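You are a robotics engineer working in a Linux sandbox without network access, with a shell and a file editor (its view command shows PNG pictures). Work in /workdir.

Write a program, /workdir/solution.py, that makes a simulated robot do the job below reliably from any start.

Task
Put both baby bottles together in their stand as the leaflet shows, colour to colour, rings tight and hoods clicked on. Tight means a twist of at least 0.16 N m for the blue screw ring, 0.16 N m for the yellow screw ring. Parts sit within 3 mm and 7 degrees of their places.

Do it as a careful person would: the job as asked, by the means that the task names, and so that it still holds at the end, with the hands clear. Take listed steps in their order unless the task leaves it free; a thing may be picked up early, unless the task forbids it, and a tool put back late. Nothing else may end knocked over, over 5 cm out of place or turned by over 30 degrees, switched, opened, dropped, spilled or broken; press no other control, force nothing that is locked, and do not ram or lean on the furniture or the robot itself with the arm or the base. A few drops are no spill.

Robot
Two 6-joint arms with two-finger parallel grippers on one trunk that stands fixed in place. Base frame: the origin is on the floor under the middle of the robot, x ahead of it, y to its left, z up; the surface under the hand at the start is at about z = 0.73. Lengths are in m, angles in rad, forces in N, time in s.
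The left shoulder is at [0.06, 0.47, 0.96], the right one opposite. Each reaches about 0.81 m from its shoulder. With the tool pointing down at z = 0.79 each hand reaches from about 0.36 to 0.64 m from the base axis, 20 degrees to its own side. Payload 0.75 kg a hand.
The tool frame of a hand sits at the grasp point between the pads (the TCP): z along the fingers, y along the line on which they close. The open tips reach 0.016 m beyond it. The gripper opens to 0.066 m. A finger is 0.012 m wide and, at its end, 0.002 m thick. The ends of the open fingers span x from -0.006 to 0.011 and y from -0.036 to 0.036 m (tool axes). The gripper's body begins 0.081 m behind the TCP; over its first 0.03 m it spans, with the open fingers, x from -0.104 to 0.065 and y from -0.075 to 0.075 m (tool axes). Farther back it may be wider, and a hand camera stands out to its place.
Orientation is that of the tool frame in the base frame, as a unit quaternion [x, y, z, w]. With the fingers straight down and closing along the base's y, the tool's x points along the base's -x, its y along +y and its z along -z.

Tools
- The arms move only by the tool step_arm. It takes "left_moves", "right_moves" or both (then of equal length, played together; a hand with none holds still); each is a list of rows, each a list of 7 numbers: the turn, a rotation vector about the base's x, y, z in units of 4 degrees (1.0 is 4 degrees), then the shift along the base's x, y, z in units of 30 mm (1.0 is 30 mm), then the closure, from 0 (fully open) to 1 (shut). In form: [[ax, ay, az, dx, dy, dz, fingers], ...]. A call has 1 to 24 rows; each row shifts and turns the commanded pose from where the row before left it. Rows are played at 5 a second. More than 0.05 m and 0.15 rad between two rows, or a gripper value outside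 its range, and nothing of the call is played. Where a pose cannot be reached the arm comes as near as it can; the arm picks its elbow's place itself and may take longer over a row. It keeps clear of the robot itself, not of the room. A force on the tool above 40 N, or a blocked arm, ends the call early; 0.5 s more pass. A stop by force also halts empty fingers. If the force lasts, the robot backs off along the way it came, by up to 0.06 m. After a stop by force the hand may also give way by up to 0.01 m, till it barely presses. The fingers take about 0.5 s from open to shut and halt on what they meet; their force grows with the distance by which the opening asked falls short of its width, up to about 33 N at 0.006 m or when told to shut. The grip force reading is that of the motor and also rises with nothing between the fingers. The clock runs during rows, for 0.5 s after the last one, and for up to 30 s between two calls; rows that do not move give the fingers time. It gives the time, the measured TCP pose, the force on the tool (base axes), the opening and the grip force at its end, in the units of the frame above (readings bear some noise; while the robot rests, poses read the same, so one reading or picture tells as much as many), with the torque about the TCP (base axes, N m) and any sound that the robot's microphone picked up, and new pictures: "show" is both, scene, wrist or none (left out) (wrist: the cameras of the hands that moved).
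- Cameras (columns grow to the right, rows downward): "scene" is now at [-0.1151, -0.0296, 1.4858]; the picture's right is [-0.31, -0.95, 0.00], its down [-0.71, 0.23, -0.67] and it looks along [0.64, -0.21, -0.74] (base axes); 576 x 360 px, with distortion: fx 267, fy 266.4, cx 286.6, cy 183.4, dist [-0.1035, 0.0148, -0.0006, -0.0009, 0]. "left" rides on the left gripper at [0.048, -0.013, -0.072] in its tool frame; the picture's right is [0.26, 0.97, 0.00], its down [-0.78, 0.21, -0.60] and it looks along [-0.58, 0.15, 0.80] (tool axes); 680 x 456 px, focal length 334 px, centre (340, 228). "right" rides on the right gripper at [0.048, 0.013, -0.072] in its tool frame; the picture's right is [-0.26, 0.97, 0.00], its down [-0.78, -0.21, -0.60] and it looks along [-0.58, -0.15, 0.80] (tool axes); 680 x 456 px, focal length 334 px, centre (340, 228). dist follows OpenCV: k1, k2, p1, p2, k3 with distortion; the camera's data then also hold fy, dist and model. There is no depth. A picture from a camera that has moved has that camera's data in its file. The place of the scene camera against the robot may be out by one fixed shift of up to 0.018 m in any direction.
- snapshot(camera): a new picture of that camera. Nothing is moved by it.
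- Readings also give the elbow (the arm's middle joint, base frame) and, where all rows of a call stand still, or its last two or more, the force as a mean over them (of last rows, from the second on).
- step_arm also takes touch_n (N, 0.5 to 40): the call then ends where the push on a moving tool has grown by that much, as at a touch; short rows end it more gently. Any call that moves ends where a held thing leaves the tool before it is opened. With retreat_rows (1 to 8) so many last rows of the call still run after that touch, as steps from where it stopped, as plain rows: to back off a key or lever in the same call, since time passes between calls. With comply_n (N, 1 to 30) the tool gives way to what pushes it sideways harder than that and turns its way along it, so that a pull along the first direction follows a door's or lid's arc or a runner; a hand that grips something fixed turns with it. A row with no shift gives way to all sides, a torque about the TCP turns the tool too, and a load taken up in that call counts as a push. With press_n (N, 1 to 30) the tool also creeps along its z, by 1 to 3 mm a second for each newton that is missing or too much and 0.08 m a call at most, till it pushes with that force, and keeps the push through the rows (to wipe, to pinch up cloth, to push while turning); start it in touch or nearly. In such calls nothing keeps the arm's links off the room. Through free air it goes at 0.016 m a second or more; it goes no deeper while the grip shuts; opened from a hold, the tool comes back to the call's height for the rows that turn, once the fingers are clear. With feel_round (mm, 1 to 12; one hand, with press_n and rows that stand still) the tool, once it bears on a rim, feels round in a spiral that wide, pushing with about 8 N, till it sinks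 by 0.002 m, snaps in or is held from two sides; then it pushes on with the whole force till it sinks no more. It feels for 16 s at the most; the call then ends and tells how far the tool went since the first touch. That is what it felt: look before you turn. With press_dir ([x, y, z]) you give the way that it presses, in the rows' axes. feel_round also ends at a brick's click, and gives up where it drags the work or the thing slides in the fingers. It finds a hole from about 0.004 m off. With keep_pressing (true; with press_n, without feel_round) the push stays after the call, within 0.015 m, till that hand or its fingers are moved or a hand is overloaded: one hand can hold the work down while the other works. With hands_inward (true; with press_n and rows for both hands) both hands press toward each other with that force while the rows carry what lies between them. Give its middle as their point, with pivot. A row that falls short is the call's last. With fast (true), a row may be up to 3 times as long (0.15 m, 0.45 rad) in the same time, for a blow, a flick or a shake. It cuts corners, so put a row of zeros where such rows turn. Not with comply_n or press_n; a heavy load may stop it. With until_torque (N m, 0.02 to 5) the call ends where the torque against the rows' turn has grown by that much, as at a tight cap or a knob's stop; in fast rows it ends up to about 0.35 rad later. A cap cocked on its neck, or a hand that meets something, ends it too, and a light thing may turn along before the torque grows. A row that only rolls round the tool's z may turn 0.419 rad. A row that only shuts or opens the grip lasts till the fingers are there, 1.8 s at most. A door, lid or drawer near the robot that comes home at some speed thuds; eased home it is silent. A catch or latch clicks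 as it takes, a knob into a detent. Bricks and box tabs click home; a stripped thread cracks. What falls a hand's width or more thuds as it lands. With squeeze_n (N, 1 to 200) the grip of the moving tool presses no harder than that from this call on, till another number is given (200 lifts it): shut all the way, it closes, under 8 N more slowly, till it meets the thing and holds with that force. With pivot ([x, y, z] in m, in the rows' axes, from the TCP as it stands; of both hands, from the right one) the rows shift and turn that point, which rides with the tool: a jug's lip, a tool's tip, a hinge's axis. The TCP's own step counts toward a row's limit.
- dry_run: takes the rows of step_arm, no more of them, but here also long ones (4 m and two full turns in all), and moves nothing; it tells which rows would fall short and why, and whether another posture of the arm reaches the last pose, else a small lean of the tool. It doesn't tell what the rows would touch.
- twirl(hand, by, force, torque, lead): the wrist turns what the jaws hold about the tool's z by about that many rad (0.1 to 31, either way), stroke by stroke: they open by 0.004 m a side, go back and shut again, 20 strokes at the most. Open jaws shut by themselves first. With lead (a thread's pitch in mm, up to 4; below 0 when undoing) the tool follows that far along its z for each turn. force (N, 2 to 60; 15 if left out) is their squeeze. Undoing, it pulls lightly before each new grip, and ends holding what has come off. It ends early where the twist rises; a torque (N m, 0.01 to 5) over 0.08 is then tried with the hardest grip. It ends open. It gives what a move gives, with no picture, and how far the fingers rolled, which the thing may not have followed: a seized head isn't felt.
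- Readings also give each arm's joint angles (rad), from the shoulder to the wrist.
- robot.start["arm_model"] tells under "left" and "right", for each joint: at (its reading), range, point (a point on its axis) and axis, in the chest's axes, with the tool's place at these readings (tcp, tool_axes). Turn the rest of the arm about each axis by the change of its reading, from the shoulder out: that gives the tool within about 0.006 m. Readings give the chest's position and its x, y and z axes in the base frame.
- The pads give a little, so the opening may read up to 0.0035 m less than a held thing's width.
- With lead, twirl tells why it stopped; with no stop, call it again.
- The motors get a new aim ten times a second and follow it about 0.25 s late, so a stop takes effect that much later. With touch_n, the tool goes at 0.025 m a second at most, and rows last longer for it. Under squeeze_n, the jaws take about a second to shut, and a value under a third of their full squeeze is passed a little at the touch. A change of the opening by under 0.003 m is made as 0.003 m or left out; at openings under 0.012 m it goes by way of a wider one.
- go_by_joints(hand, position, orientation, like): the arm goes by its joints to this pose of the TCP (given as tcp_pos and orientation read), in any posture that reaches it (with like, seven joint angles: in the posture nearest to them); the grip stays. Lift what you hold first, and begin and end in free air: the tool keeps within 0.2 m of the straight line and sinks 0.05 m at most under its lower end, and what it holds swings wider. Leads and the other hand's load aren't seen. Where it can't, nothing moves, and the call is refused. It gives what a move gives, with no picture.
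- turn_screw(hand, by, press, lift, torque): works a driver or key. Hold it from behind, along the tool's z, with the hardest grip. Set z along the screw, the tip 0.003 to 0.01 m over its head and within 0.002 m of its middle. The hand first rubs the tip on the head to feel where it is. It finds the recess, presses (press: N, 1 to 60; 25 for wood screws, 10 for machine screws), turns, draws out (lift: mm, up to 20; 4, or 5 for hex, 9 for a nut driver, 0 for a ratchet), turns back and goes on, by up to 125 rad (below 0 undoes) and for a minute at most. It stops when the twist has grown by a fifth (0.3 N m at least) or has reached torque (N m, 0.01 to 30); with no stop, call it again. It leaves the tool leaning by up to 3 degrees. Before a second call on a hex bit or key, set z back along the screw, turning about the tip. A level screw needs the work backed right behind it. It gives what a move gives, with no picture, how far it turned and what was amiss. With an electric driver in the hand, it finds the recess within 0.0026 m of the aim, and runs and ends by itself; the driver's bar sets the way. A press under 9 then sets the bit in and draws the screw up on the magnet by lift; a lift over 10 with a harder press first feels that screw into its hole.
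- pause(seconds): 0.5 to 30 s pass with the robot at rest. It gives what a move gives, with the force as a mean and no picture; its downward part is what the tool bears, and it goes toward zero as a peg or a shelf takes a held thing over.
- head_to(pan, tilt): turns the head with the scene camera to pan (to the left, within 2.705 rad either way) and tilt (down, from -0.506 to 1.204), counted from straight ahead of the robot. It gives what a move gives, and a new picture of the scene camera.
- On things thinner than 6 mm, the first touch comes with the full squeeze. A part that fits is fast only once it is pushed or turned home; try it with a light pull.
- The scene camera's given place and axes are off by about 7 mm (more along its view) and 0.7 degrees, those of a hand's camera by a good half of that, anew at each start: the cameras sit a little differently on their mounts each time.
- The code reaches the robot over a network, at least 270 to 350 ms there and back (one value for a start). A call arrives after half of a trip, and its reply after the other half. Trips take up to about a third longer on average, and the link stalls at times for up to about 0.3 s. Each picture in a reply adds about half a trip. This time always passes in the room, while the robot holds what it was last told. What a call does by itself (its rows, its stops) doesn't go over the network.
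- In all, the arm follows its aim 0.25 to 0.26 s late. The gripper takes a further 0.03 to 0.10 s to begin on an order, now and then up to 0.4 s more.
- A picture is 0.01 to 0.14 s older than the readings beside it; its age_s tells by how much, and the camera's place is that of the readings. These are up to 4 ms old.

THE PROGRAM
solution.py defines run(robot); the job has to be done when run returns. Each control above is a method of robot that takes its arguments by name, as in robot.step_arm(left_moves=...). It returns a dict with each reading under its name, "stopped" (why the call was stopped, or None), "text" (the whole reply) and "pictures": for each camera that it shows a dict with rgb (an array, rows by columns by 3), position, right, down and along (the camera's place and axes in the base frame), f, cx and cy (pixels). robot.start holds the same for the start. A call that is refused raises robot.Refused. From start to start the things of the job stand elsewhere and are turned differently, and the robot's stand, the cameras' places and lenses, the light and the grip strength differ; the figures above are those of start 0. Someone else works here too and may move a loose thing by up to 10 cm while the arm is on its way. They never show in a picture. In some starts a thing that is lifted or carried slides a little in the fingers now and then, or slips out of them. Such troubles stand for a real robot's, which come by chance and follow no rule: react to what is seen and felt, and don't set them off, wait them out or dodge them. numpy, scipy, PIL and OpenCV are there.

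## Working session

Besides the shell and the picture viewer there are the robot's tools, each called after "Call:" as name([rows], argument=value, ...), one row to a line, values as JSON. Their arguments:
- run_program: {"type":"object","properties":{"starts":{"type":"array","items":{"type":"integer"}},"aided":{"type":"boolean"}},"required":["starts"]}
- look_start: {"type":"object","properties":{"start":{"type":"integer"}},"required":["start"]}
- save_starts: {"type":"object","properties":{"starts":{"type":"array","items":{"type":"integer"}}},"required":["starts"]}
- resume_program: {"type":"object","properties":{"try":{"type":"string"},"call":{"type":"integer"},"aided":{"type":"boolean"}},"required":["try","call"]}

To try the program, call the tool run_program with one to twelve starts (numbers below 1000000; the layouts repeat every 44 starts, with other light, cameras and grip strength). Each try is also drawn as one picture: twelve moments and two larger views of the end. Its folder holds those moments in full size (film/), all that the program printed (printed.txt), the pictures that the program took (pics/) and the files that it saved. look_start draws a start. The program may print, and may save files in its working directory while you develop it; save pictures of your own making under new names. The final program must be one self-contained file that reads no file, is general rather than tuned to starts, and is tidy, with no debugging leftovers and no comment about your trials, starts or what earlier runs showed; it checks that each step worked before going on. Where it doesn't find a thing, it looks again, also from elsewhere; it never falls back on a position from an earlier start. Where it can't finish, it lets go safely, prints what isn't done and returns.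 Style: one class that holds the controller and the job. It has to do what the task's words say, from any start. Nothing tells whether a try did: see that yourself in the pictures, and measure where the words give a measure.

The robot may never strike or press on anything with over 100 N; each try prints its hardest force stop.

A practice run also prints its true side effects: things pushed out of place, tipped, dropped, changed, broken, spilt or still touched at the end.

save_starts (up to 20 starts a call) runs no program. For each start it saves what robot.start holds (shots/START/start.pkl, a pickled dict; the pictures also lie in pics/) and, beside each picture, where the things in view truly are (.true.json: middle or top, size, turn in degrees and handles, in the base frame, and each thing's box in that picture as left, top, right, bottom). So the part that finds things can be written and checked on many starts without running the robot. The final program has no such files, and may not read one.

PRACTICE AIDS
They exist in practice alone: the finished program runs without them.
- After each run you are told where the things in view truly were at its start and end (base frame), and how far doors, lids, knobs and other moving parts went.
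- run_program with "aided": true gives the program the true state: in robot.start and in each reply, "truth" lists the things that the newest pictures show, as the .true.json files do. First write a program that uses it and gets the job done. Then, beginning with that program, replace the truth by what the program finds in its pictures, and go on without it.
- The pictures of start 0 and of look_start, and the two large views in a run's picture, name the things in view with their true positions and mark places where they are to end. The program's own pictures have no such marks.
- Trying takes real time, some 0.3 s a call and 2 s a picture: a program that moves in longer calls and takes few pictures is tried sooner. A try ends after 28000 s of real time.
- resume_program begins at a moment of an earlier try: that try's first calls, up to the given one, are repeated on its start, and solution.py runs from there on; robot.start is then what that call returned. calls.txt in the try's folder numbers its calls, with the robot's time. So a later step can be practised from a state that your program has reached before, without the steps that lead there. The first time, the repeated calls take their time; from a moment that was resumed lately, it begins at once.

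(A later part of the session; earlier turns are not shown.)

```bash
cd /workdir; ls; wc -l dev/p1.py dev/p2.py dev/p3.py; cat dev/build.py; cat dev/p1.py
```

```text
dev
dev_bak_1
dev_bak_2
dev_bak_3
dev_bak_4
pics
runs
shots
solution.py
start0
tmp
  489 dev/p1.py
  462 dev/p2.py
  557 dev/p3.py
 1508 total
import sys, re, os
d='/workdir/dev/'
parts=[open(d+f).read() for f in ('p1.py','p2.py','p3.py') if os.path.exists(d+f)]
s=''.join(parts)
open(d+'job.py','w').write(s+'\n\n'+open(d+'dbg2.py').read())
clean=''.join(l for l in s.splitlines(True) if not l.rstrip().endswith('#D'))
open(d+'clean.py','w').write(clean)
if len(sys.argv)>1:
    if sys.argv[1]=='clean': open('/workdir/solution.py','w').write(clean)
    else: open('/workdir/solution.py','w').write(open(d+'job.py').read()+(open(d+sys.argv[1]).read() if sys.argv[1]!='debug' else ''))
"""Puts two baby bottles together in their stand: bottles, teats, screw rings, hoods.

The hand cameras calibrate the arms against the parts. Every part is then fitted to the pictures
as a solid of revolution: before it is gripped, while it is held, and after it is let go.
"""
from types import SimpleNamespace

import cv2
import numpy as np
from scipy.spatial.transform import Rotation

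UP = np.array([0.0, 0.0, 1.0])
TABLE_Z, BOARD_Z = 0.73, 0.74
LEAFLET = 0.23  # How far behind the board's middle the leaflet may stand.
WORK_AREA = np.array([[0.16, -0.66], [0.70, 0.45]])

SHOULDER = {"left": np.array([0.06, 0.47, 0.96]), "right": np.array([0.06, -0.47, 0.96])}
PARK = {"left": np.array([0.30, 0.44, 1.05]), "right": np.array([0.30, -0.47, 1.05])}
HEAD_POSES = ((-0.1, 0.85), (0.1, 0.95), (-0.3, 0.95))
UPPER_ARM, FOREARM, HAND, UPPER_ARM_BEND = 0.30594, 0.30, 0.1997, 0.1974
REACH, OPENING = 0.593, 0.066
FINGERTIP, TIP_WIDTH = np.array([0.0037, 0.0, 0.016]), 0.01  # The middle of the fingers' ends, in the tool frame.
CHEST_X, CHEST_Z = 0.252, 1.02
JOINT_RANGE = np.array([[-2.2, -0.3, 0.1, -1.9, 0.3, -2.85], [2.2, 1.2, 2.6, 1.9, 2.1, 2.85]])
SAG, RUN_UP = np.array([0, 0.013, 0.004, 0, 0, 0]), np.array([0, 0.04, 0.02, 0, 0, 0])
STIFFNESS = np.array([120.0, 230.0, 200.0, 25.0, 40.0, 15.0])
# Joint offsets, the camera's shift and turn on its mount, the shift of the arm's base.
CALIBRATION_SPREAD = np.array([.012, .008, .008, .04, .04, .05] + [.004] * 3 + [.007] * 3 + [.007, .004, .002])

COLOURS = ("blue", "yellow", "tan", "green", "white", "dark")
DARK = COLOURS.index("dark")
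SILHOUETTE, HOLE, CREASE = range(3)
SOCKET_AT = {"blue": np.array([0, 0.055, 0.008]), "yellow": np.array([0, -0.055, 0.008])}

# Where the fingers take a part. Heights count from its foot: low is where the fingertips end, and the fingers cross
# the axis a depth behind their tips. A hold with bother serves only to get a part out of an awkward place.
HOLDS = {name: SimpleNamespace(low=low, depth=depth, width=width, squeeze=squeeze, bother=bother)
         for name, low, depth, width, squeeze, bother in (
             ("body", 0.058, 0.012, 0.054, 20, 0), ("dome", 0.0135, 0.006, 0.0316, 6, 0), ("nipple", 0.036, 0.006, 0.0128, 6, 0.5),
             ("flange", 0.004, 0.006, 0.0428, 6, 0.5), ("rim", 0.003, 0.006, 0.054, 33, 0), ("collar", 0.017, 0.006, 0.0472, 200, 0.5),
             ("skirt", 0.008, 0.010, 0.0531, 10, 0), ("crown", 0.02, 0.006, 0.0525, 10, 0.5), ("top", 0.048, 0.0, 0.0, 200, 0))}

# In the leaflet's order. Seat is the height over the bottle's foot at which the part is let go; it is lined up for the
# last time at gap over that, and is clear of everything under it at clear. Sway is how far a picture may turn it in
# the fingers, slack how far it may slide in them, and rests are the tilts at which it can lie.
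PARTS = {
    "bottle": SimpleNamespace(holds=["body"], seat=0.0, gap=0.036, clear=0.045, within=0.0012, tries=2,
                              sway=0.08, slack=0.018, rests=(1.57, np.pi)),
    "teat": SimpleNamespace(holds=["dome", "nipple", "flange"], seat=0.1058, gap=0.011, clear=0.035, within=0.0007, tries=2,
                            sway=0.08, slack=0.006, rests=(0.96, 1.97)),
    "ring": SimpleNamespace(holds=["rim", "collar"], seat=0.107, gap=0.013, clear=0.056, within=0.0006, tries=4,
                            sway=0.08, slack=0.004, rests=(1.57, np.pi)),
    "hood": SimpleNamespace(holds=["skirt", "crown"], seat=0.1148, gap=0.012, clear=0.050, within=0.0007, tries=1,
                            sway=0.004, slack=0.012, rests=(1.57, np.pi)),
}
ORDER = [(kind, colour) for kind in PARTS for colour in SOCKET_AT]
SOFT = ("teat", "hood")
RING_HOME, PITCH, SCREW_PRESS, TWIST = 0.1005, 0.003, 26.0, 0.16
LEANS, SPINS, RELAY_EFFORT = np.arange(-13, 14) * 0.2, np.arange(24) * np.pi / 12, 0.5


# Geometry

def unit(v):
    return v / np.maximum(np.linalg.norm(v, axis=-1, keepdims=True), 1e-12)


def sigmoid(x):
    return 1 / (1 + np.exp(-np.clip(x, -30, 30)))


def turn(vector):
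    return cv2.Rodrigues(np.asarray(vector, float))[0]


def turn_of(matrix):
    return Rotation.from_matrix(matrix).as_rotvec()


def about_y(a):
    c, s = np.cos(a), np.sin(a)
    return np.array([[c, 0, s], [0, 1, 0], [-s, 0, c]])


def about_z(a):
    c, s = np.cos(a), np.sin(a)
    return np.array([[c, -s, 0], [s, c, 0], [0, 0, 1]])


def turn_between(a, b):
    axis = np.cross(a, b)
    if np.linalg.norm(axis) < 1e-9:
        return np.eye(3) if a @ b > 0 else about_y(np.pi)
    return turn(unit(axis) * np.arctan2(np.linalg.norm(axis), a @ b))


def tilt_of(axes):
    return np.arccos(np.clip(axes[2, 2], -1, 1))


def compose(a, b):
    """The pose b, given in the frame a, in the frame that a is given in. A pose is a point and axes."""
    return a[0] + a[1] @ b[0], a[1] @ b[1]


def invert(pose):
    return -pose[0] @ pose[1], pose[1].T


def raised(pose, height):
    return pose[0] + height * UP, pose[1]


def spun(pose, angle):
    return pose[0], pose[1] @ about_z(angle)


def bearing(hand, p):
    return np.arctan2(p[1] - SHOULDER[hand][1], p[0] - SHOULDER[hand][0])


# The arm

def tool_axes(heading, lean):
    """Fingers down, closing across the heading, their tips leaning along it."""
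    return about_z(heading) @ about_y(np.pi - lean)


def grasp_of(hold, lean):
    """The tool's pose in the frame of a part that it grips."""
    depth = max(hold.depth, 0.009 * np.sin(lean) ** 4)
    crossing = hold.low + TIP_WIDTH / 2 * abs(np.sin(lean)) + depth * max(np.cos(lean), 0)
    axes = tool_axes(0, lean)
    return crossing * UP + depth * axes[:, 2] - axes @ FINGERTIP, axes


def forward(hand, q):
    waist = about_z(q[0])
    forearm = waist @ about_y(q[1] + q[2])
    axes = forearm @ about_z(q[3]) @ about_y(q[4]) @ about_z(q[5])
    elbow = SHOULDER[hand] + UPPER_ARM * waist @ about_y(q[1] + UPPER_ARM_BEND)[:, 2]
    return elbow + FOREARM * forearm[:, 2] + HAND * axes[:, 2], axes


def inverse(hand, p, axes, reach=UPPER_ARM + FOREARM - 1e-4):
    wrist = p - HAND * axes[:, 2] - SHOULDER[hand]
    d = np.clip(np.linalg.norm(wrist), 0.05, reach)
    waist = np.arctan2(wrist[1], wrist[0])
    slope = np.arctan2(np.hypot(wrist[0], wrist[1]), wrist[2])
    upper = slope - np.arccos((UPPER_ARM ** 2 + d * d - FOREARM ** 2) / (2 * UPPER_ARM * d))
    fore = slope + np.arccos((FOREARM ** 2 + d * d - UPPER_ARM ** 2) / (2 * FOREARM * d))
    rest = (about_z(waist) @ about_y(fore)).T @ axes
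    roll, pitch = np.arctan2(rest[1, 2], rest[0, 2]), np.arccos(np.clip(rest[2, 2], -1, 1))
    rest = (about_z(roll) @ about_y(pitch)).T @ rest
    shoulder = upper - UPPER_ARM_BEND
    return np.array([waist, shoulder, fore - shoulder, roll, pitch, np.arctan2(rest[1, 0], rest[0, 0])])


def jacobian(hand, q):
    p, axes = forward(hand, q)
    moved = [forward(hand, q + d) for d in np.eye(6) * 1e-5]
    return np.column_stack([np.r_[a - p, turn_of(b @ axes.T)] for a, b in moved]) / 1e-5


def camera_mount(hand):
    side = 1 if hand == "right" else -1
    right, along = unit(np.array([-0.256 * side, 0.9666, 0])), unit(np.array([-0.5767, -0.153 * side, 0.8027]))
    down = unit(np.cross(along, right))
    return np.array([0.0485, 0.013 * side, -0.0724]), np.column_stack([np.cross(down, along), down, along])


def gripper_points():
    """Points that span the open gripper, in its tool frame."""
    fingers = [FINGERTIP + (edge * (TIP_WIDTH / 2 + 0.21 * s), side * (OPENING / 2 + thick), -s)
               for s in np.arange(0, 0.09, 0.011) for side in (-1, 1) for edge in (-1, 1) for thick in (0, 0.003 + 0.38 * s)]
    boxes = [((-0.035, -0.075, -0.12), (0.035, 0.075, -0.081)), ((-0.104, -0.045, -0.13), (0.04, 0.045, -0.081)),
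             ((0.035, -0.035, -0.12), (0.07, 0.035, -0.068)), ((-0.05, -0.04, -0.22), (0.04, 0.04, -0.13))]
    grids = [np.meshgrid(*(np.linspace(a, b, 2 + int((b - a) / 0.03)) for a, b in zip(*box))) for box in boxes]
    return np.vstack([fingers] + [np.reshape(grid, (3, -1)).T for grid in grids])


GRIPPER = gripper_points()


# The things

def lathe(points, creases=()):
    """A solid of revolution from its section in mm, listed outward along the foot and then upward."""
    rz = np.array(points, float) / 1000
    sides = np.diff(rz, axis=0)
    normal = np.unwrap(np.arctan2(-sides[:, 0], sides[:, 1]))
    samples = [[*(rz[i] + t * side), normal[i]] for i, side in enumerate(sides)
               for t in np.linspace(0, 1, int(np.ceil(np.linalg.norm(side) / 0.003)) + 1)]
    radius, height = rz.max(0)
    section = np.zeros((int(height * 4000) + 4, int(radius * 4000) + 4), np.uint8)
    cv2.fillPoly(section, [np.round(rz * 64000).astype(np.int32)], 1, shift=4)
    section = cv2.erode(section, np.ones((3, 3), np.uint8), borderType=cv2.BORDER_REPLICATE) > 0
    hull = [(r * np.cos(a), r * np.sin(a), z) for r, z in rz if r > 0 for a in np.arange(12) * np.pi / 6]
    return SimpleNamespace(round=True, radius=radius, height=height, samples=np.array(samples), section=section,
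                           hull=np.array(hull), creases=[(*rz[i], normal[i - 1], normal[i]) for i in creases])


def slab(length, width, height):
    return SimpleNamespace(round=False, half=np.array([length, width]) / 2000, height=height / 1000)


SHAPES = {
    "bottle": lathe([(0, 0), (24, 0), (27, 3), (27, 89.5), (21.2, 101), (21.2, 112), (18.8, 112), (18.8, 4), (0, 4)], (5, 6)),
    "teat": lathe([(0, 0), (17, 0), (17, 6.4), (21.4, 6.4), (21.4, 9.5), (15.8, 9.5), (15.8, 20), (14.1, 26.2), (10.4, 31),
                   (5.5, 33.5), (6.4, 43.5), (5.4, 47.1), (2.9, 49.1), (0, 49.5)], (4,)),
    "ring": lathe([(22.5, 15.3), (22.5, 0), (27.1, 0), (27.1, 14), (23.6, 14), (23.6, 21), (16.5, 21), (16.5, 15.3),
                   (22.5, 15.3)], (3, 5, 6)),
    "hood": lathe([(0, 0), (26.8, 0), (26, 30.2), (21.2, 42), (13.6, 47.5), (0, 48)]),
    "socket": lathe([(28, 0), (31.5, 0), (31.5, 30), (28, 30), (28, 0)], (2, 3)),
    "stand": slab(90, 200, 8),
    "board": slab(300, 560, 10),
}


def make_thing(kind, colour, p=(0, 0, 0), axes=np.eye(3)):
    pieces = [(SHAPES[kind], colour, np.zeros(3))]
    if kind == "stand":
        pieces += [(SHAPES["socket"], shade, at) for shade, at in SOCKET_AT.items()]
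    return SimpleNamespace(kind=kind, colour=colour, name=f"{colour} {kind}", p=np.array(p, float), R=np.array(axes),
                           shape=SHAPES[kind], pieces=pieces, squash=np.ones(3), prior=None, shifted=False)


def middle_of(thing):
    return thing.p + thing.R[:, 2] * thing.shape.height / 2


def lowest(thing):
    return thing.p[2] + (thing.shape.hull @ thing.R[2]).min()


def highest(thing):
    return max(thing.p[2] + ((shape.hull + offset) @ thing.R[2]).max() for shape, _, offset in thing.pieces if shape.round)


def set_prior(thing, shift, tilt):
    """How far a thing may be from its present pose, along and about its own axes, in m and rad."""
    spread = np.r_[np.broadcast_to(shift, 3), np.broadcast_to(tilt, 2), 1e-3 if thing.shape.round else 0.1]
    thing.prior = thing.p.copy(), thing.R.copy(), spread


def distance_to(thing, points):
    """The least distance of the points from the boxes and cylinders that enclose a thing."""
    least = np.inf
    for shape, _, offset in thing.pieces:
        local = (points - thing.p) @ thing.R - offset
        aside = np.hypot(local[:, 0], local[:, 1]) - shape.radius if shape.round else (abs(local[:, :2]) - shape.half).max(1)
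        beyond = abs(local[:, 2] - shape.height / 2) - shape.height / 2
        least = min(least, np.where((aside > 0) & (beyond > 0), np.hypot(aside, beyond), np.maximum(aside, beyond)).min())
    return least


def hidden_by(shape, points, eye):
    """Which points the solid hides from the eye, both in the solid's frame."""
    hidden = np.zeros(len(points), bool)
    length = np.linalg.norm(eye - points, axis=1)
    d = (eye - points) / length[:, None]
    a = (d[:, :2] ** 2).sum(1) + 1e-12
    b = (points[:, :2] * d[:, :2]).sum(1)
    root = b * b - a * ((points[:, :2] ** 2).sum(1) - shape.radius ** 2)
    half = np.sqrt(np.maximum(root, 0))
    rise = np.where(abs(d[:, 2]) < 1e-9, 1e-9, d[:, 2])
    low, high = np.sort([-points[:, 2] / rise, (shape.height - points[:, 2]) / rise], axis=0)
    enter = np.maximum(np.maximum((-b - half) / a, low), 0.0008)
    leave = np.minimum(np.minimum((half - b) / a, high), length)
    k = np.flatnonzero((root > 0) & (leave > enter))
    if len(k):
        steps = enter[k, None] + (leave - enter)[k, None] * np.linspace(0, 1, 40)
        at = points[k, None] + steps[..., None] * d[k, None]
        r = np.minimum((np.hypot(at[..., 0], at[..., 1]) * 4000 + 0.5).astype(int), shape.section.shape[1] - 1)
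        z = (at[..., 2] * 4000 + 0.5).astype(int)
        hidden[k] = (shape.section[np.clip(z, 0, shape.section.shape[0] - 1), r] & (z > 0)).any(1)
    return hidden


def slab_contour(shape, eye):
    points, normals = [], []
    for axis in (0, 1):
        for side in (-1, 1):
            if side * eye[axis] < shape.half[axis]:
                along = np.arange(0.008 - shape.half[1 - axis], shape.half[1 - axis] - 0.007, 0.006)
                edge = np.full((len(along), 3), shape.height)
                edge[:, axis], edge[:, 1 - axis] = side * shape.half[axis], along
                normal = unit(np.cross(np.eye(3)[1 - axis], edge - eye))
                points.append(edge)
                normals.append(normal * np.sign(normal[:, axis] * side)[:, None])
    points = np.vstack(points)
    return points, np.vstack(normals), np.full(len(points), SILHOUETTE)


def contour(shape, eye, count):
    """Edge points as the eye sees them, the normals of their planes of sight, and the kind of each edge."""
    if not shape.round:
        return slab_contour(shape, eye)
    distance, facing_eye = max(np.hypot(eye[0], eye[1]), 1e-6), np.arctan2(eye[1], eye[0])
    r, z, angle = shape.samples.T
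    nr, nz = np.cos(angle), np.sin(angle)
    phi = (np.arange(count) + 0.5) * 2 * np.pi / count - np.pi
    facing = nr[:, None] * (distance * np.cos(phi) - r[:, None]) + (nz * (eye[2] - z))[:, None]
    step = np.hypot(np.diff(r), np.diff(z))
    i, j = np.nonzero((facing[:-1] * facing[1:] < 0) & ((step < 1e-9) & (np.diff(angle) > 0))[:, None])
    t = facing[i, j] / (facing[i, j] - facing[i + 1, j])
    cosine = (nr * r - nz * (eye[2] - z)) / np.maximum(nr * distance, 1e-9)
    k = np.flatnonzero((abs(cosine) < 1) & (np.r_[0, step] > 1e-9))
    at = np.r_[i, k, k]
    around = np.r_[phi[j], np.arccos(cosine[k]), -np.arccos(cosine[k])] + facing_eye
    outward = np.r_[nr[i] * (1 - t) + nr[i + 1] * t, nr[k], nr[k]]
    upward = np.r_[nz[i] * (1 - t) + nz[i + 1] * t, nz[k], nz[k]]
    points = [np.column_stack([r[at] * np.cos(around), r[at] * np.sin(around), z[at]])]
    normals = [unit(np.column_stack([outward * np.cos(around), outward * np.sin(around), upward]))]
    for radius, height, *faces in shape.creases:
        seen = [np.cos(a) * (distance * np.cos(phi) - radius) + np.sin(a) * (eye[2] - height) > 0 for a in faces]
        around = phi[seen[0] & seen[1]] + facing_eye
        circle = np.column_stack([radius * np.cos(around), radius * np.sin(around), np.full(len(around), height)])
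        points.append(circle)
        normal = unit(np.cross(np.cross(UP, circle), circle - eye))
        normals.append(np.where(normal[:, 2:] < 0, normal, -normal))
    points, normals = np.vstack(points), np.vstack(normals)
    edge = np.r_[np.where(outward < -0.01, HOLE, SILHOUETTE), np.full(len(points) - len(at), CREASE)]
    k = ~hidden_by(shape, points + normals * (edge != CREASE)[:, None] * 0.0002, eye)
    return points[k], normals[k], edge[k]


# Pictures

def colour_maps(rgb):
    """How much each pixel looks like each of COLOURS, from 0 to 255, once the light's cast is taken out."""
    smooth = cv2.GaussianBlur(rgb.astype(np.float32), (0, 0), 1.0)
    logs, light = np.log(smooth + 5), smooth.mean(2)
    red, blue = logs[..., 0] - logs[..., 1], logs[..., 2] - logs[..., 1]
    grey = (abs(red - 0.03) < 0.13) & (abs(blue + 0.1) < 0.14)
    grey &= light > 0.6 * np.percentile(light[::4, ::4], 97)
    cast = (np.median(red[grey]), np.median(blue[grey])) if grey.sum() > 2000 else (0.03, -0.1)
    red, blue = red - np.float32(cast[0]), blue - np.float32(cast[1])
    light = light / np.float32(np.percentile(light[grey], 70) if grey.sum() > 2000 else 125)
    vivid = sigmoid((np.hypot(red, blue) - 0.2) / 0.03) * sigmoid((light - 0.13) / 0.015)
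    maps = [sigmoid((blue - red - 0.3) / 0.04) * sigmoid((blue - 0.04) / 0.03),
            sigmoid((-blue - 0.44) / 0.04) * sigmoid((red + 0.06) / 0.03),
            sigmoid((red - 0.11) / 0.015) * sigmoid((blue + 0.48) / 0.03) * sigmoid((-blue - 0.17) / 0.03),
            sigmoid((-red - 0.17) / 0.03) * sigmoid((-0.03 - blue) / 0.03),
            sigmoid((light - 0.5) / 0.05) * (1 - vivid),
            sigmoid((0.32 - light) / 0.025) * (1 - vivid)]
    return (np.array(maps) * 255).astype(np.uint8)


def project(view, points):
    local = (points - view.p) @ view.R
    return local[..., :2] / np.maximum(local[..., 2:], 1e-3) * view.f + view.centre


def on_level(view, pixels, z):
    """Where the rays through these pixels reach the height z."""
    rays = np.column_stack([(pixels - view.centre) / view.f, np.ones(len(pixels))]) @ view.R.T
    return view.p + rays * (z - view.p[2]) / np.minimum(rays[:, 2:], -1e-3)


def pixels_per_metre(view, p):
    return view.f / max((p - view.p) @ view.R[:, 2], 0.06)


def likeness(view, colour, pixels):
    """The colour maps at these pixels, from 0 to 1; outside the picture all counts as hidden."""
    x, y = np.rint(pixels[..., 0]).astype(int), np.rint(pixels[..., 1]).astype(int)
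    height, width = view.maps.shape[1:]
    inside = (x >= 0) & (y >= 0) & (x < width) & (y < height)
    value = view.maps[colour, np.clip(y, 0, height - 1), np.clip(x, 0, width - 1)] / np.float32(255)
    return np.where(inside, value, np.equal(colour, DARK))


def covered(view, things, margin=5):
    """The pixels that the round pieces of these things take up."""
    mask = np.zeros(view.maps.shape[1:], np.uint8)
    for thing in things:
        for shape, _, offset in thing.pieces:
            if shape.round and (thing.p + thing.R @ offset - view.p) @ view.R[:, 2] > 0.02:
                pixels = project(view, (shape.hull + offset) @ thing.R.T + thing.p)
                cv2.fillConvexPoly(mask, cv2.convexHull(np.clip(pixels, -5000, 5000).astype(np.int32)), 1)
    return cv2.dilate(mask, np.ones((2 * margin + 1,) * 2, np.uint8)) > 0


def outline(view, thing, others=(), count=60):
    """The edges of a thing that the view should show, less what the others hide."""
    eye = (view.p - thing.p) @ thing.R / thing.squash
    parts = []
    for shape, colour, offset in thing.pieces:
        points, normals, edge = contour(shape, eye - offset, count)
        parts.append((points + offset, normals, edge, np.full(len(points), COLOURS.index(colour)), np.full(len(points), len(parts))))
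    points, normals, edge, colour, piece = (np.concatenate(x) for x in zip(*parts))
    points, normals = points * thing.squash, normals / thing.squash
    world = points @ thing.R.T + thing.p
    pixels = project(view, world)
    size = np.array(view.maps.shape[:0:-1])
    depth = (world - view.p) @ view.R[:, 2]
    k = (pixels > 3).all(1) & (pixels < size - 4).all(1) & (depth > 0.02)
    sight = unit(thing.p - view.p)
    for other in [thing] + view.held + [other for other in others if other is not thing]:
        if thing.shape.round and np.linalg.norm(np.cross(other.p - view.p, sight)) > 0.2:
            continue
        for index, (shape, _, offset) in enumerate(other.pieces):
            free = k & (piece != index) if other is thing else k
            if shape.round and free.any():
                k[free] = ~hidden_by(shape, (world[free] - other.p) @ other.R - offset, (view.p - other.p) @ other.R - offset)
    return SimpleNamespace(points=points[k], pixels=pixels[k], depth=depth[k], edge=edge[k], colour=colour[k],
                           normals=unit((normals[k] @ thing.R.T @ view.R)[:, :2]))


def match_edges(view, thing, others, span):
    """Looks across each expected edge, span pixels either way, for the edge in the picture."""
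    line = outline(view, thing, others)
    if not len(line.points):
        return None
    step = 0.5 if span <= 4 else 1.0
    offsets = np.arange(-span - step, span + step + 0.01, step)
    across, along = line.normals[:, None], line.normals[:, None, ::-1] * [-1, 1]
    at = line.pixels[:, None] + offsets[:, None] * across
    inner, outer = (sum(cv2.remap(view.image, (at + d * across + k * along).astype(np.float32), None, cv2.INTER_LINEAR,
                                  borderMode=cv2.BORDER_REPLICATE) / np.float32(300) for k in (-1.5, 0, 1.5)) for d in (-0.8, 0.8))
    slope = np.linalg.norm(inner - outer, axis=2)
    contrast = slope / (np.linalg.norm(inner + outer, axis=2) / 2 + 30)
    under_gloss = np.maximum(2.5, 0.0015 * view.f / line.depth)[:, None, None]
    own_inside, own_deeper, own_outside = (likeness(view, line.colour[:, None], at + d * across) for d in (-2.5, -under_gloss, 2.5))
    clear = 1 - likeness(view, DARK, at + 3 * across)
    darker_outside = (inner - outer).sum(2) > 0
    plausible = np.maximum(own_inside, 0.8 * own_deeper) * np.choose(line.edge[:, None], [
        (1 - 0.6 * own_outside) * clear, np.maximum(darker_outside, 1 - own_outside), darker_outside * own_outside])
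    peak = np.zeros(slope.shape, bool)
    peak[:, 1:-1] = (slope[:, 1:-1] >= slope[:, :-2]) & (slope[:, 1:-1] > slope[:, 2:])
    score = peak * plausible * np.minimum(contrast / 0.12, 1 + contrast) * np.exp(-0.5 * (offsets / span) ** 2)
    i, j = np.arange(len(at)), np.clip(score.argmax(1), 1, len(offsets) - 2)
    before, top, after = slope[i, j - 1], slope[i, j], slope[i, j + 1]
    shift = offsets[j] + step * np.clip(0.5 * (before - after) / np.minimum(before - 2 * top + after, -1e-6), -0.5, 0.5)
    k = score[i, j] > 0.12
    inward = np.where(line.edge == HOLE, -1, 1)[:, None]
    visible = (line.edge != CREASE) & (likeness(view, DARK, line.pixels + 3 * inward * line.normals) < 0.5)
    near = abs(shift) < np.maximum(1.8, 0.00045 * view.f / line.depth)
    weights = np.minimum(score[i, j], 1)[k]
    return SimpleNamespace(view=view, thing=thing, points=line.points[k], normals=line.normals[k], scale=span / 4,
                           pixels=(line.pixels + shift[:, None] * line.normals)[k],
                           weights=weights * 4 / max(1, np.sqrt(weights.sum() / 12)) / max(1, span / 2) ** 2,
                           expected=visible.sum(), confirmed=(visible & k & near).sum())


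def match_blob(view, thing, others, distance):
    """The shift in the picture, by up to that distance, at which the thing's silhouette best encloses its colour."""
    line = outline(view, thing, others, 32)
    k = np.flatnonzero((line.edge != CREASE) & (line.colour < 3))
    if len(k) < 12:
        return None
    k = k[::1 + len(k) // 70]
    span = min(distance * pixels_per_metre(view, thing.p), 80)
    step = max(2, span / 12)
    steps = np.arange(-(span // step), span // step + 1) * step
    shifts = np.stack(np.meshgrid(steps, steps), -1).reshape(-1, 1, 2)
    inner, outer = (line.pixels[k] + d * max(3, step) * line.normals[k] + shifts for d in (-1, 1))
    score = ((likeness(view, line.colour[k], inner) - likeness(view, line.colour[k], outer))
             * (1 - likeness(view, DARK, outer))).mean(1)
    best = np.argmax(score - 0.05 * (shifts[:, 0] ** 2).sum(1) / span ** 2)
    if score[best] < 0.25:
        return None
    middle = line.points[k].mean(0)
    pixel = project(view, middle @ thing.R.T + thing.p) + shifts[best, 0]
    return SimpleNamespace(view=view, thing=thing, points=np.array([middle] * 2), normals=np.eye(2), scale=2 * step,
                           pixels=np.array([pixel] * 2), weights=np.full(2, score[best] / 4), score=score[best],
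                           shift=shifts[best, 0], count=(line.edge != CREASE).sum())


def twist_equations(match):
    """Normal equations of a match for a shift and a turn of its thing about the base's origin."""
    view, thing = match.view, match.thing
    world = match.points @ thing.R.T + thing.p
    local = (world - view.p) @ view.R
    miss = ((project(view, world) - match.pixels) * match.normals).sum(1)
    depth = np.maximum(local[:, 2:], 0.01)
    slant = -(match.normals * local[:, :2] / depth).sum(1)
    gradient = np.column_stack([match.normals, slant]) * view.f / depth @ view.R.T
    rows = np.column_stack([gradient, np.cross(world, gradient)])
    weights = match.weights / (1 + (miss / match.scale) ** 2)
    return (rows.T * weights) @ rows, rows.T @ (weights * miss)


def twist_about(p, axes):
    """Maps a shift of p along the given axes and a turn about them to a twist about the origin."""
    return np.block([[axes, np.cross(p, axes.T).T], [np.zeros((3, 3)), axes]])
```

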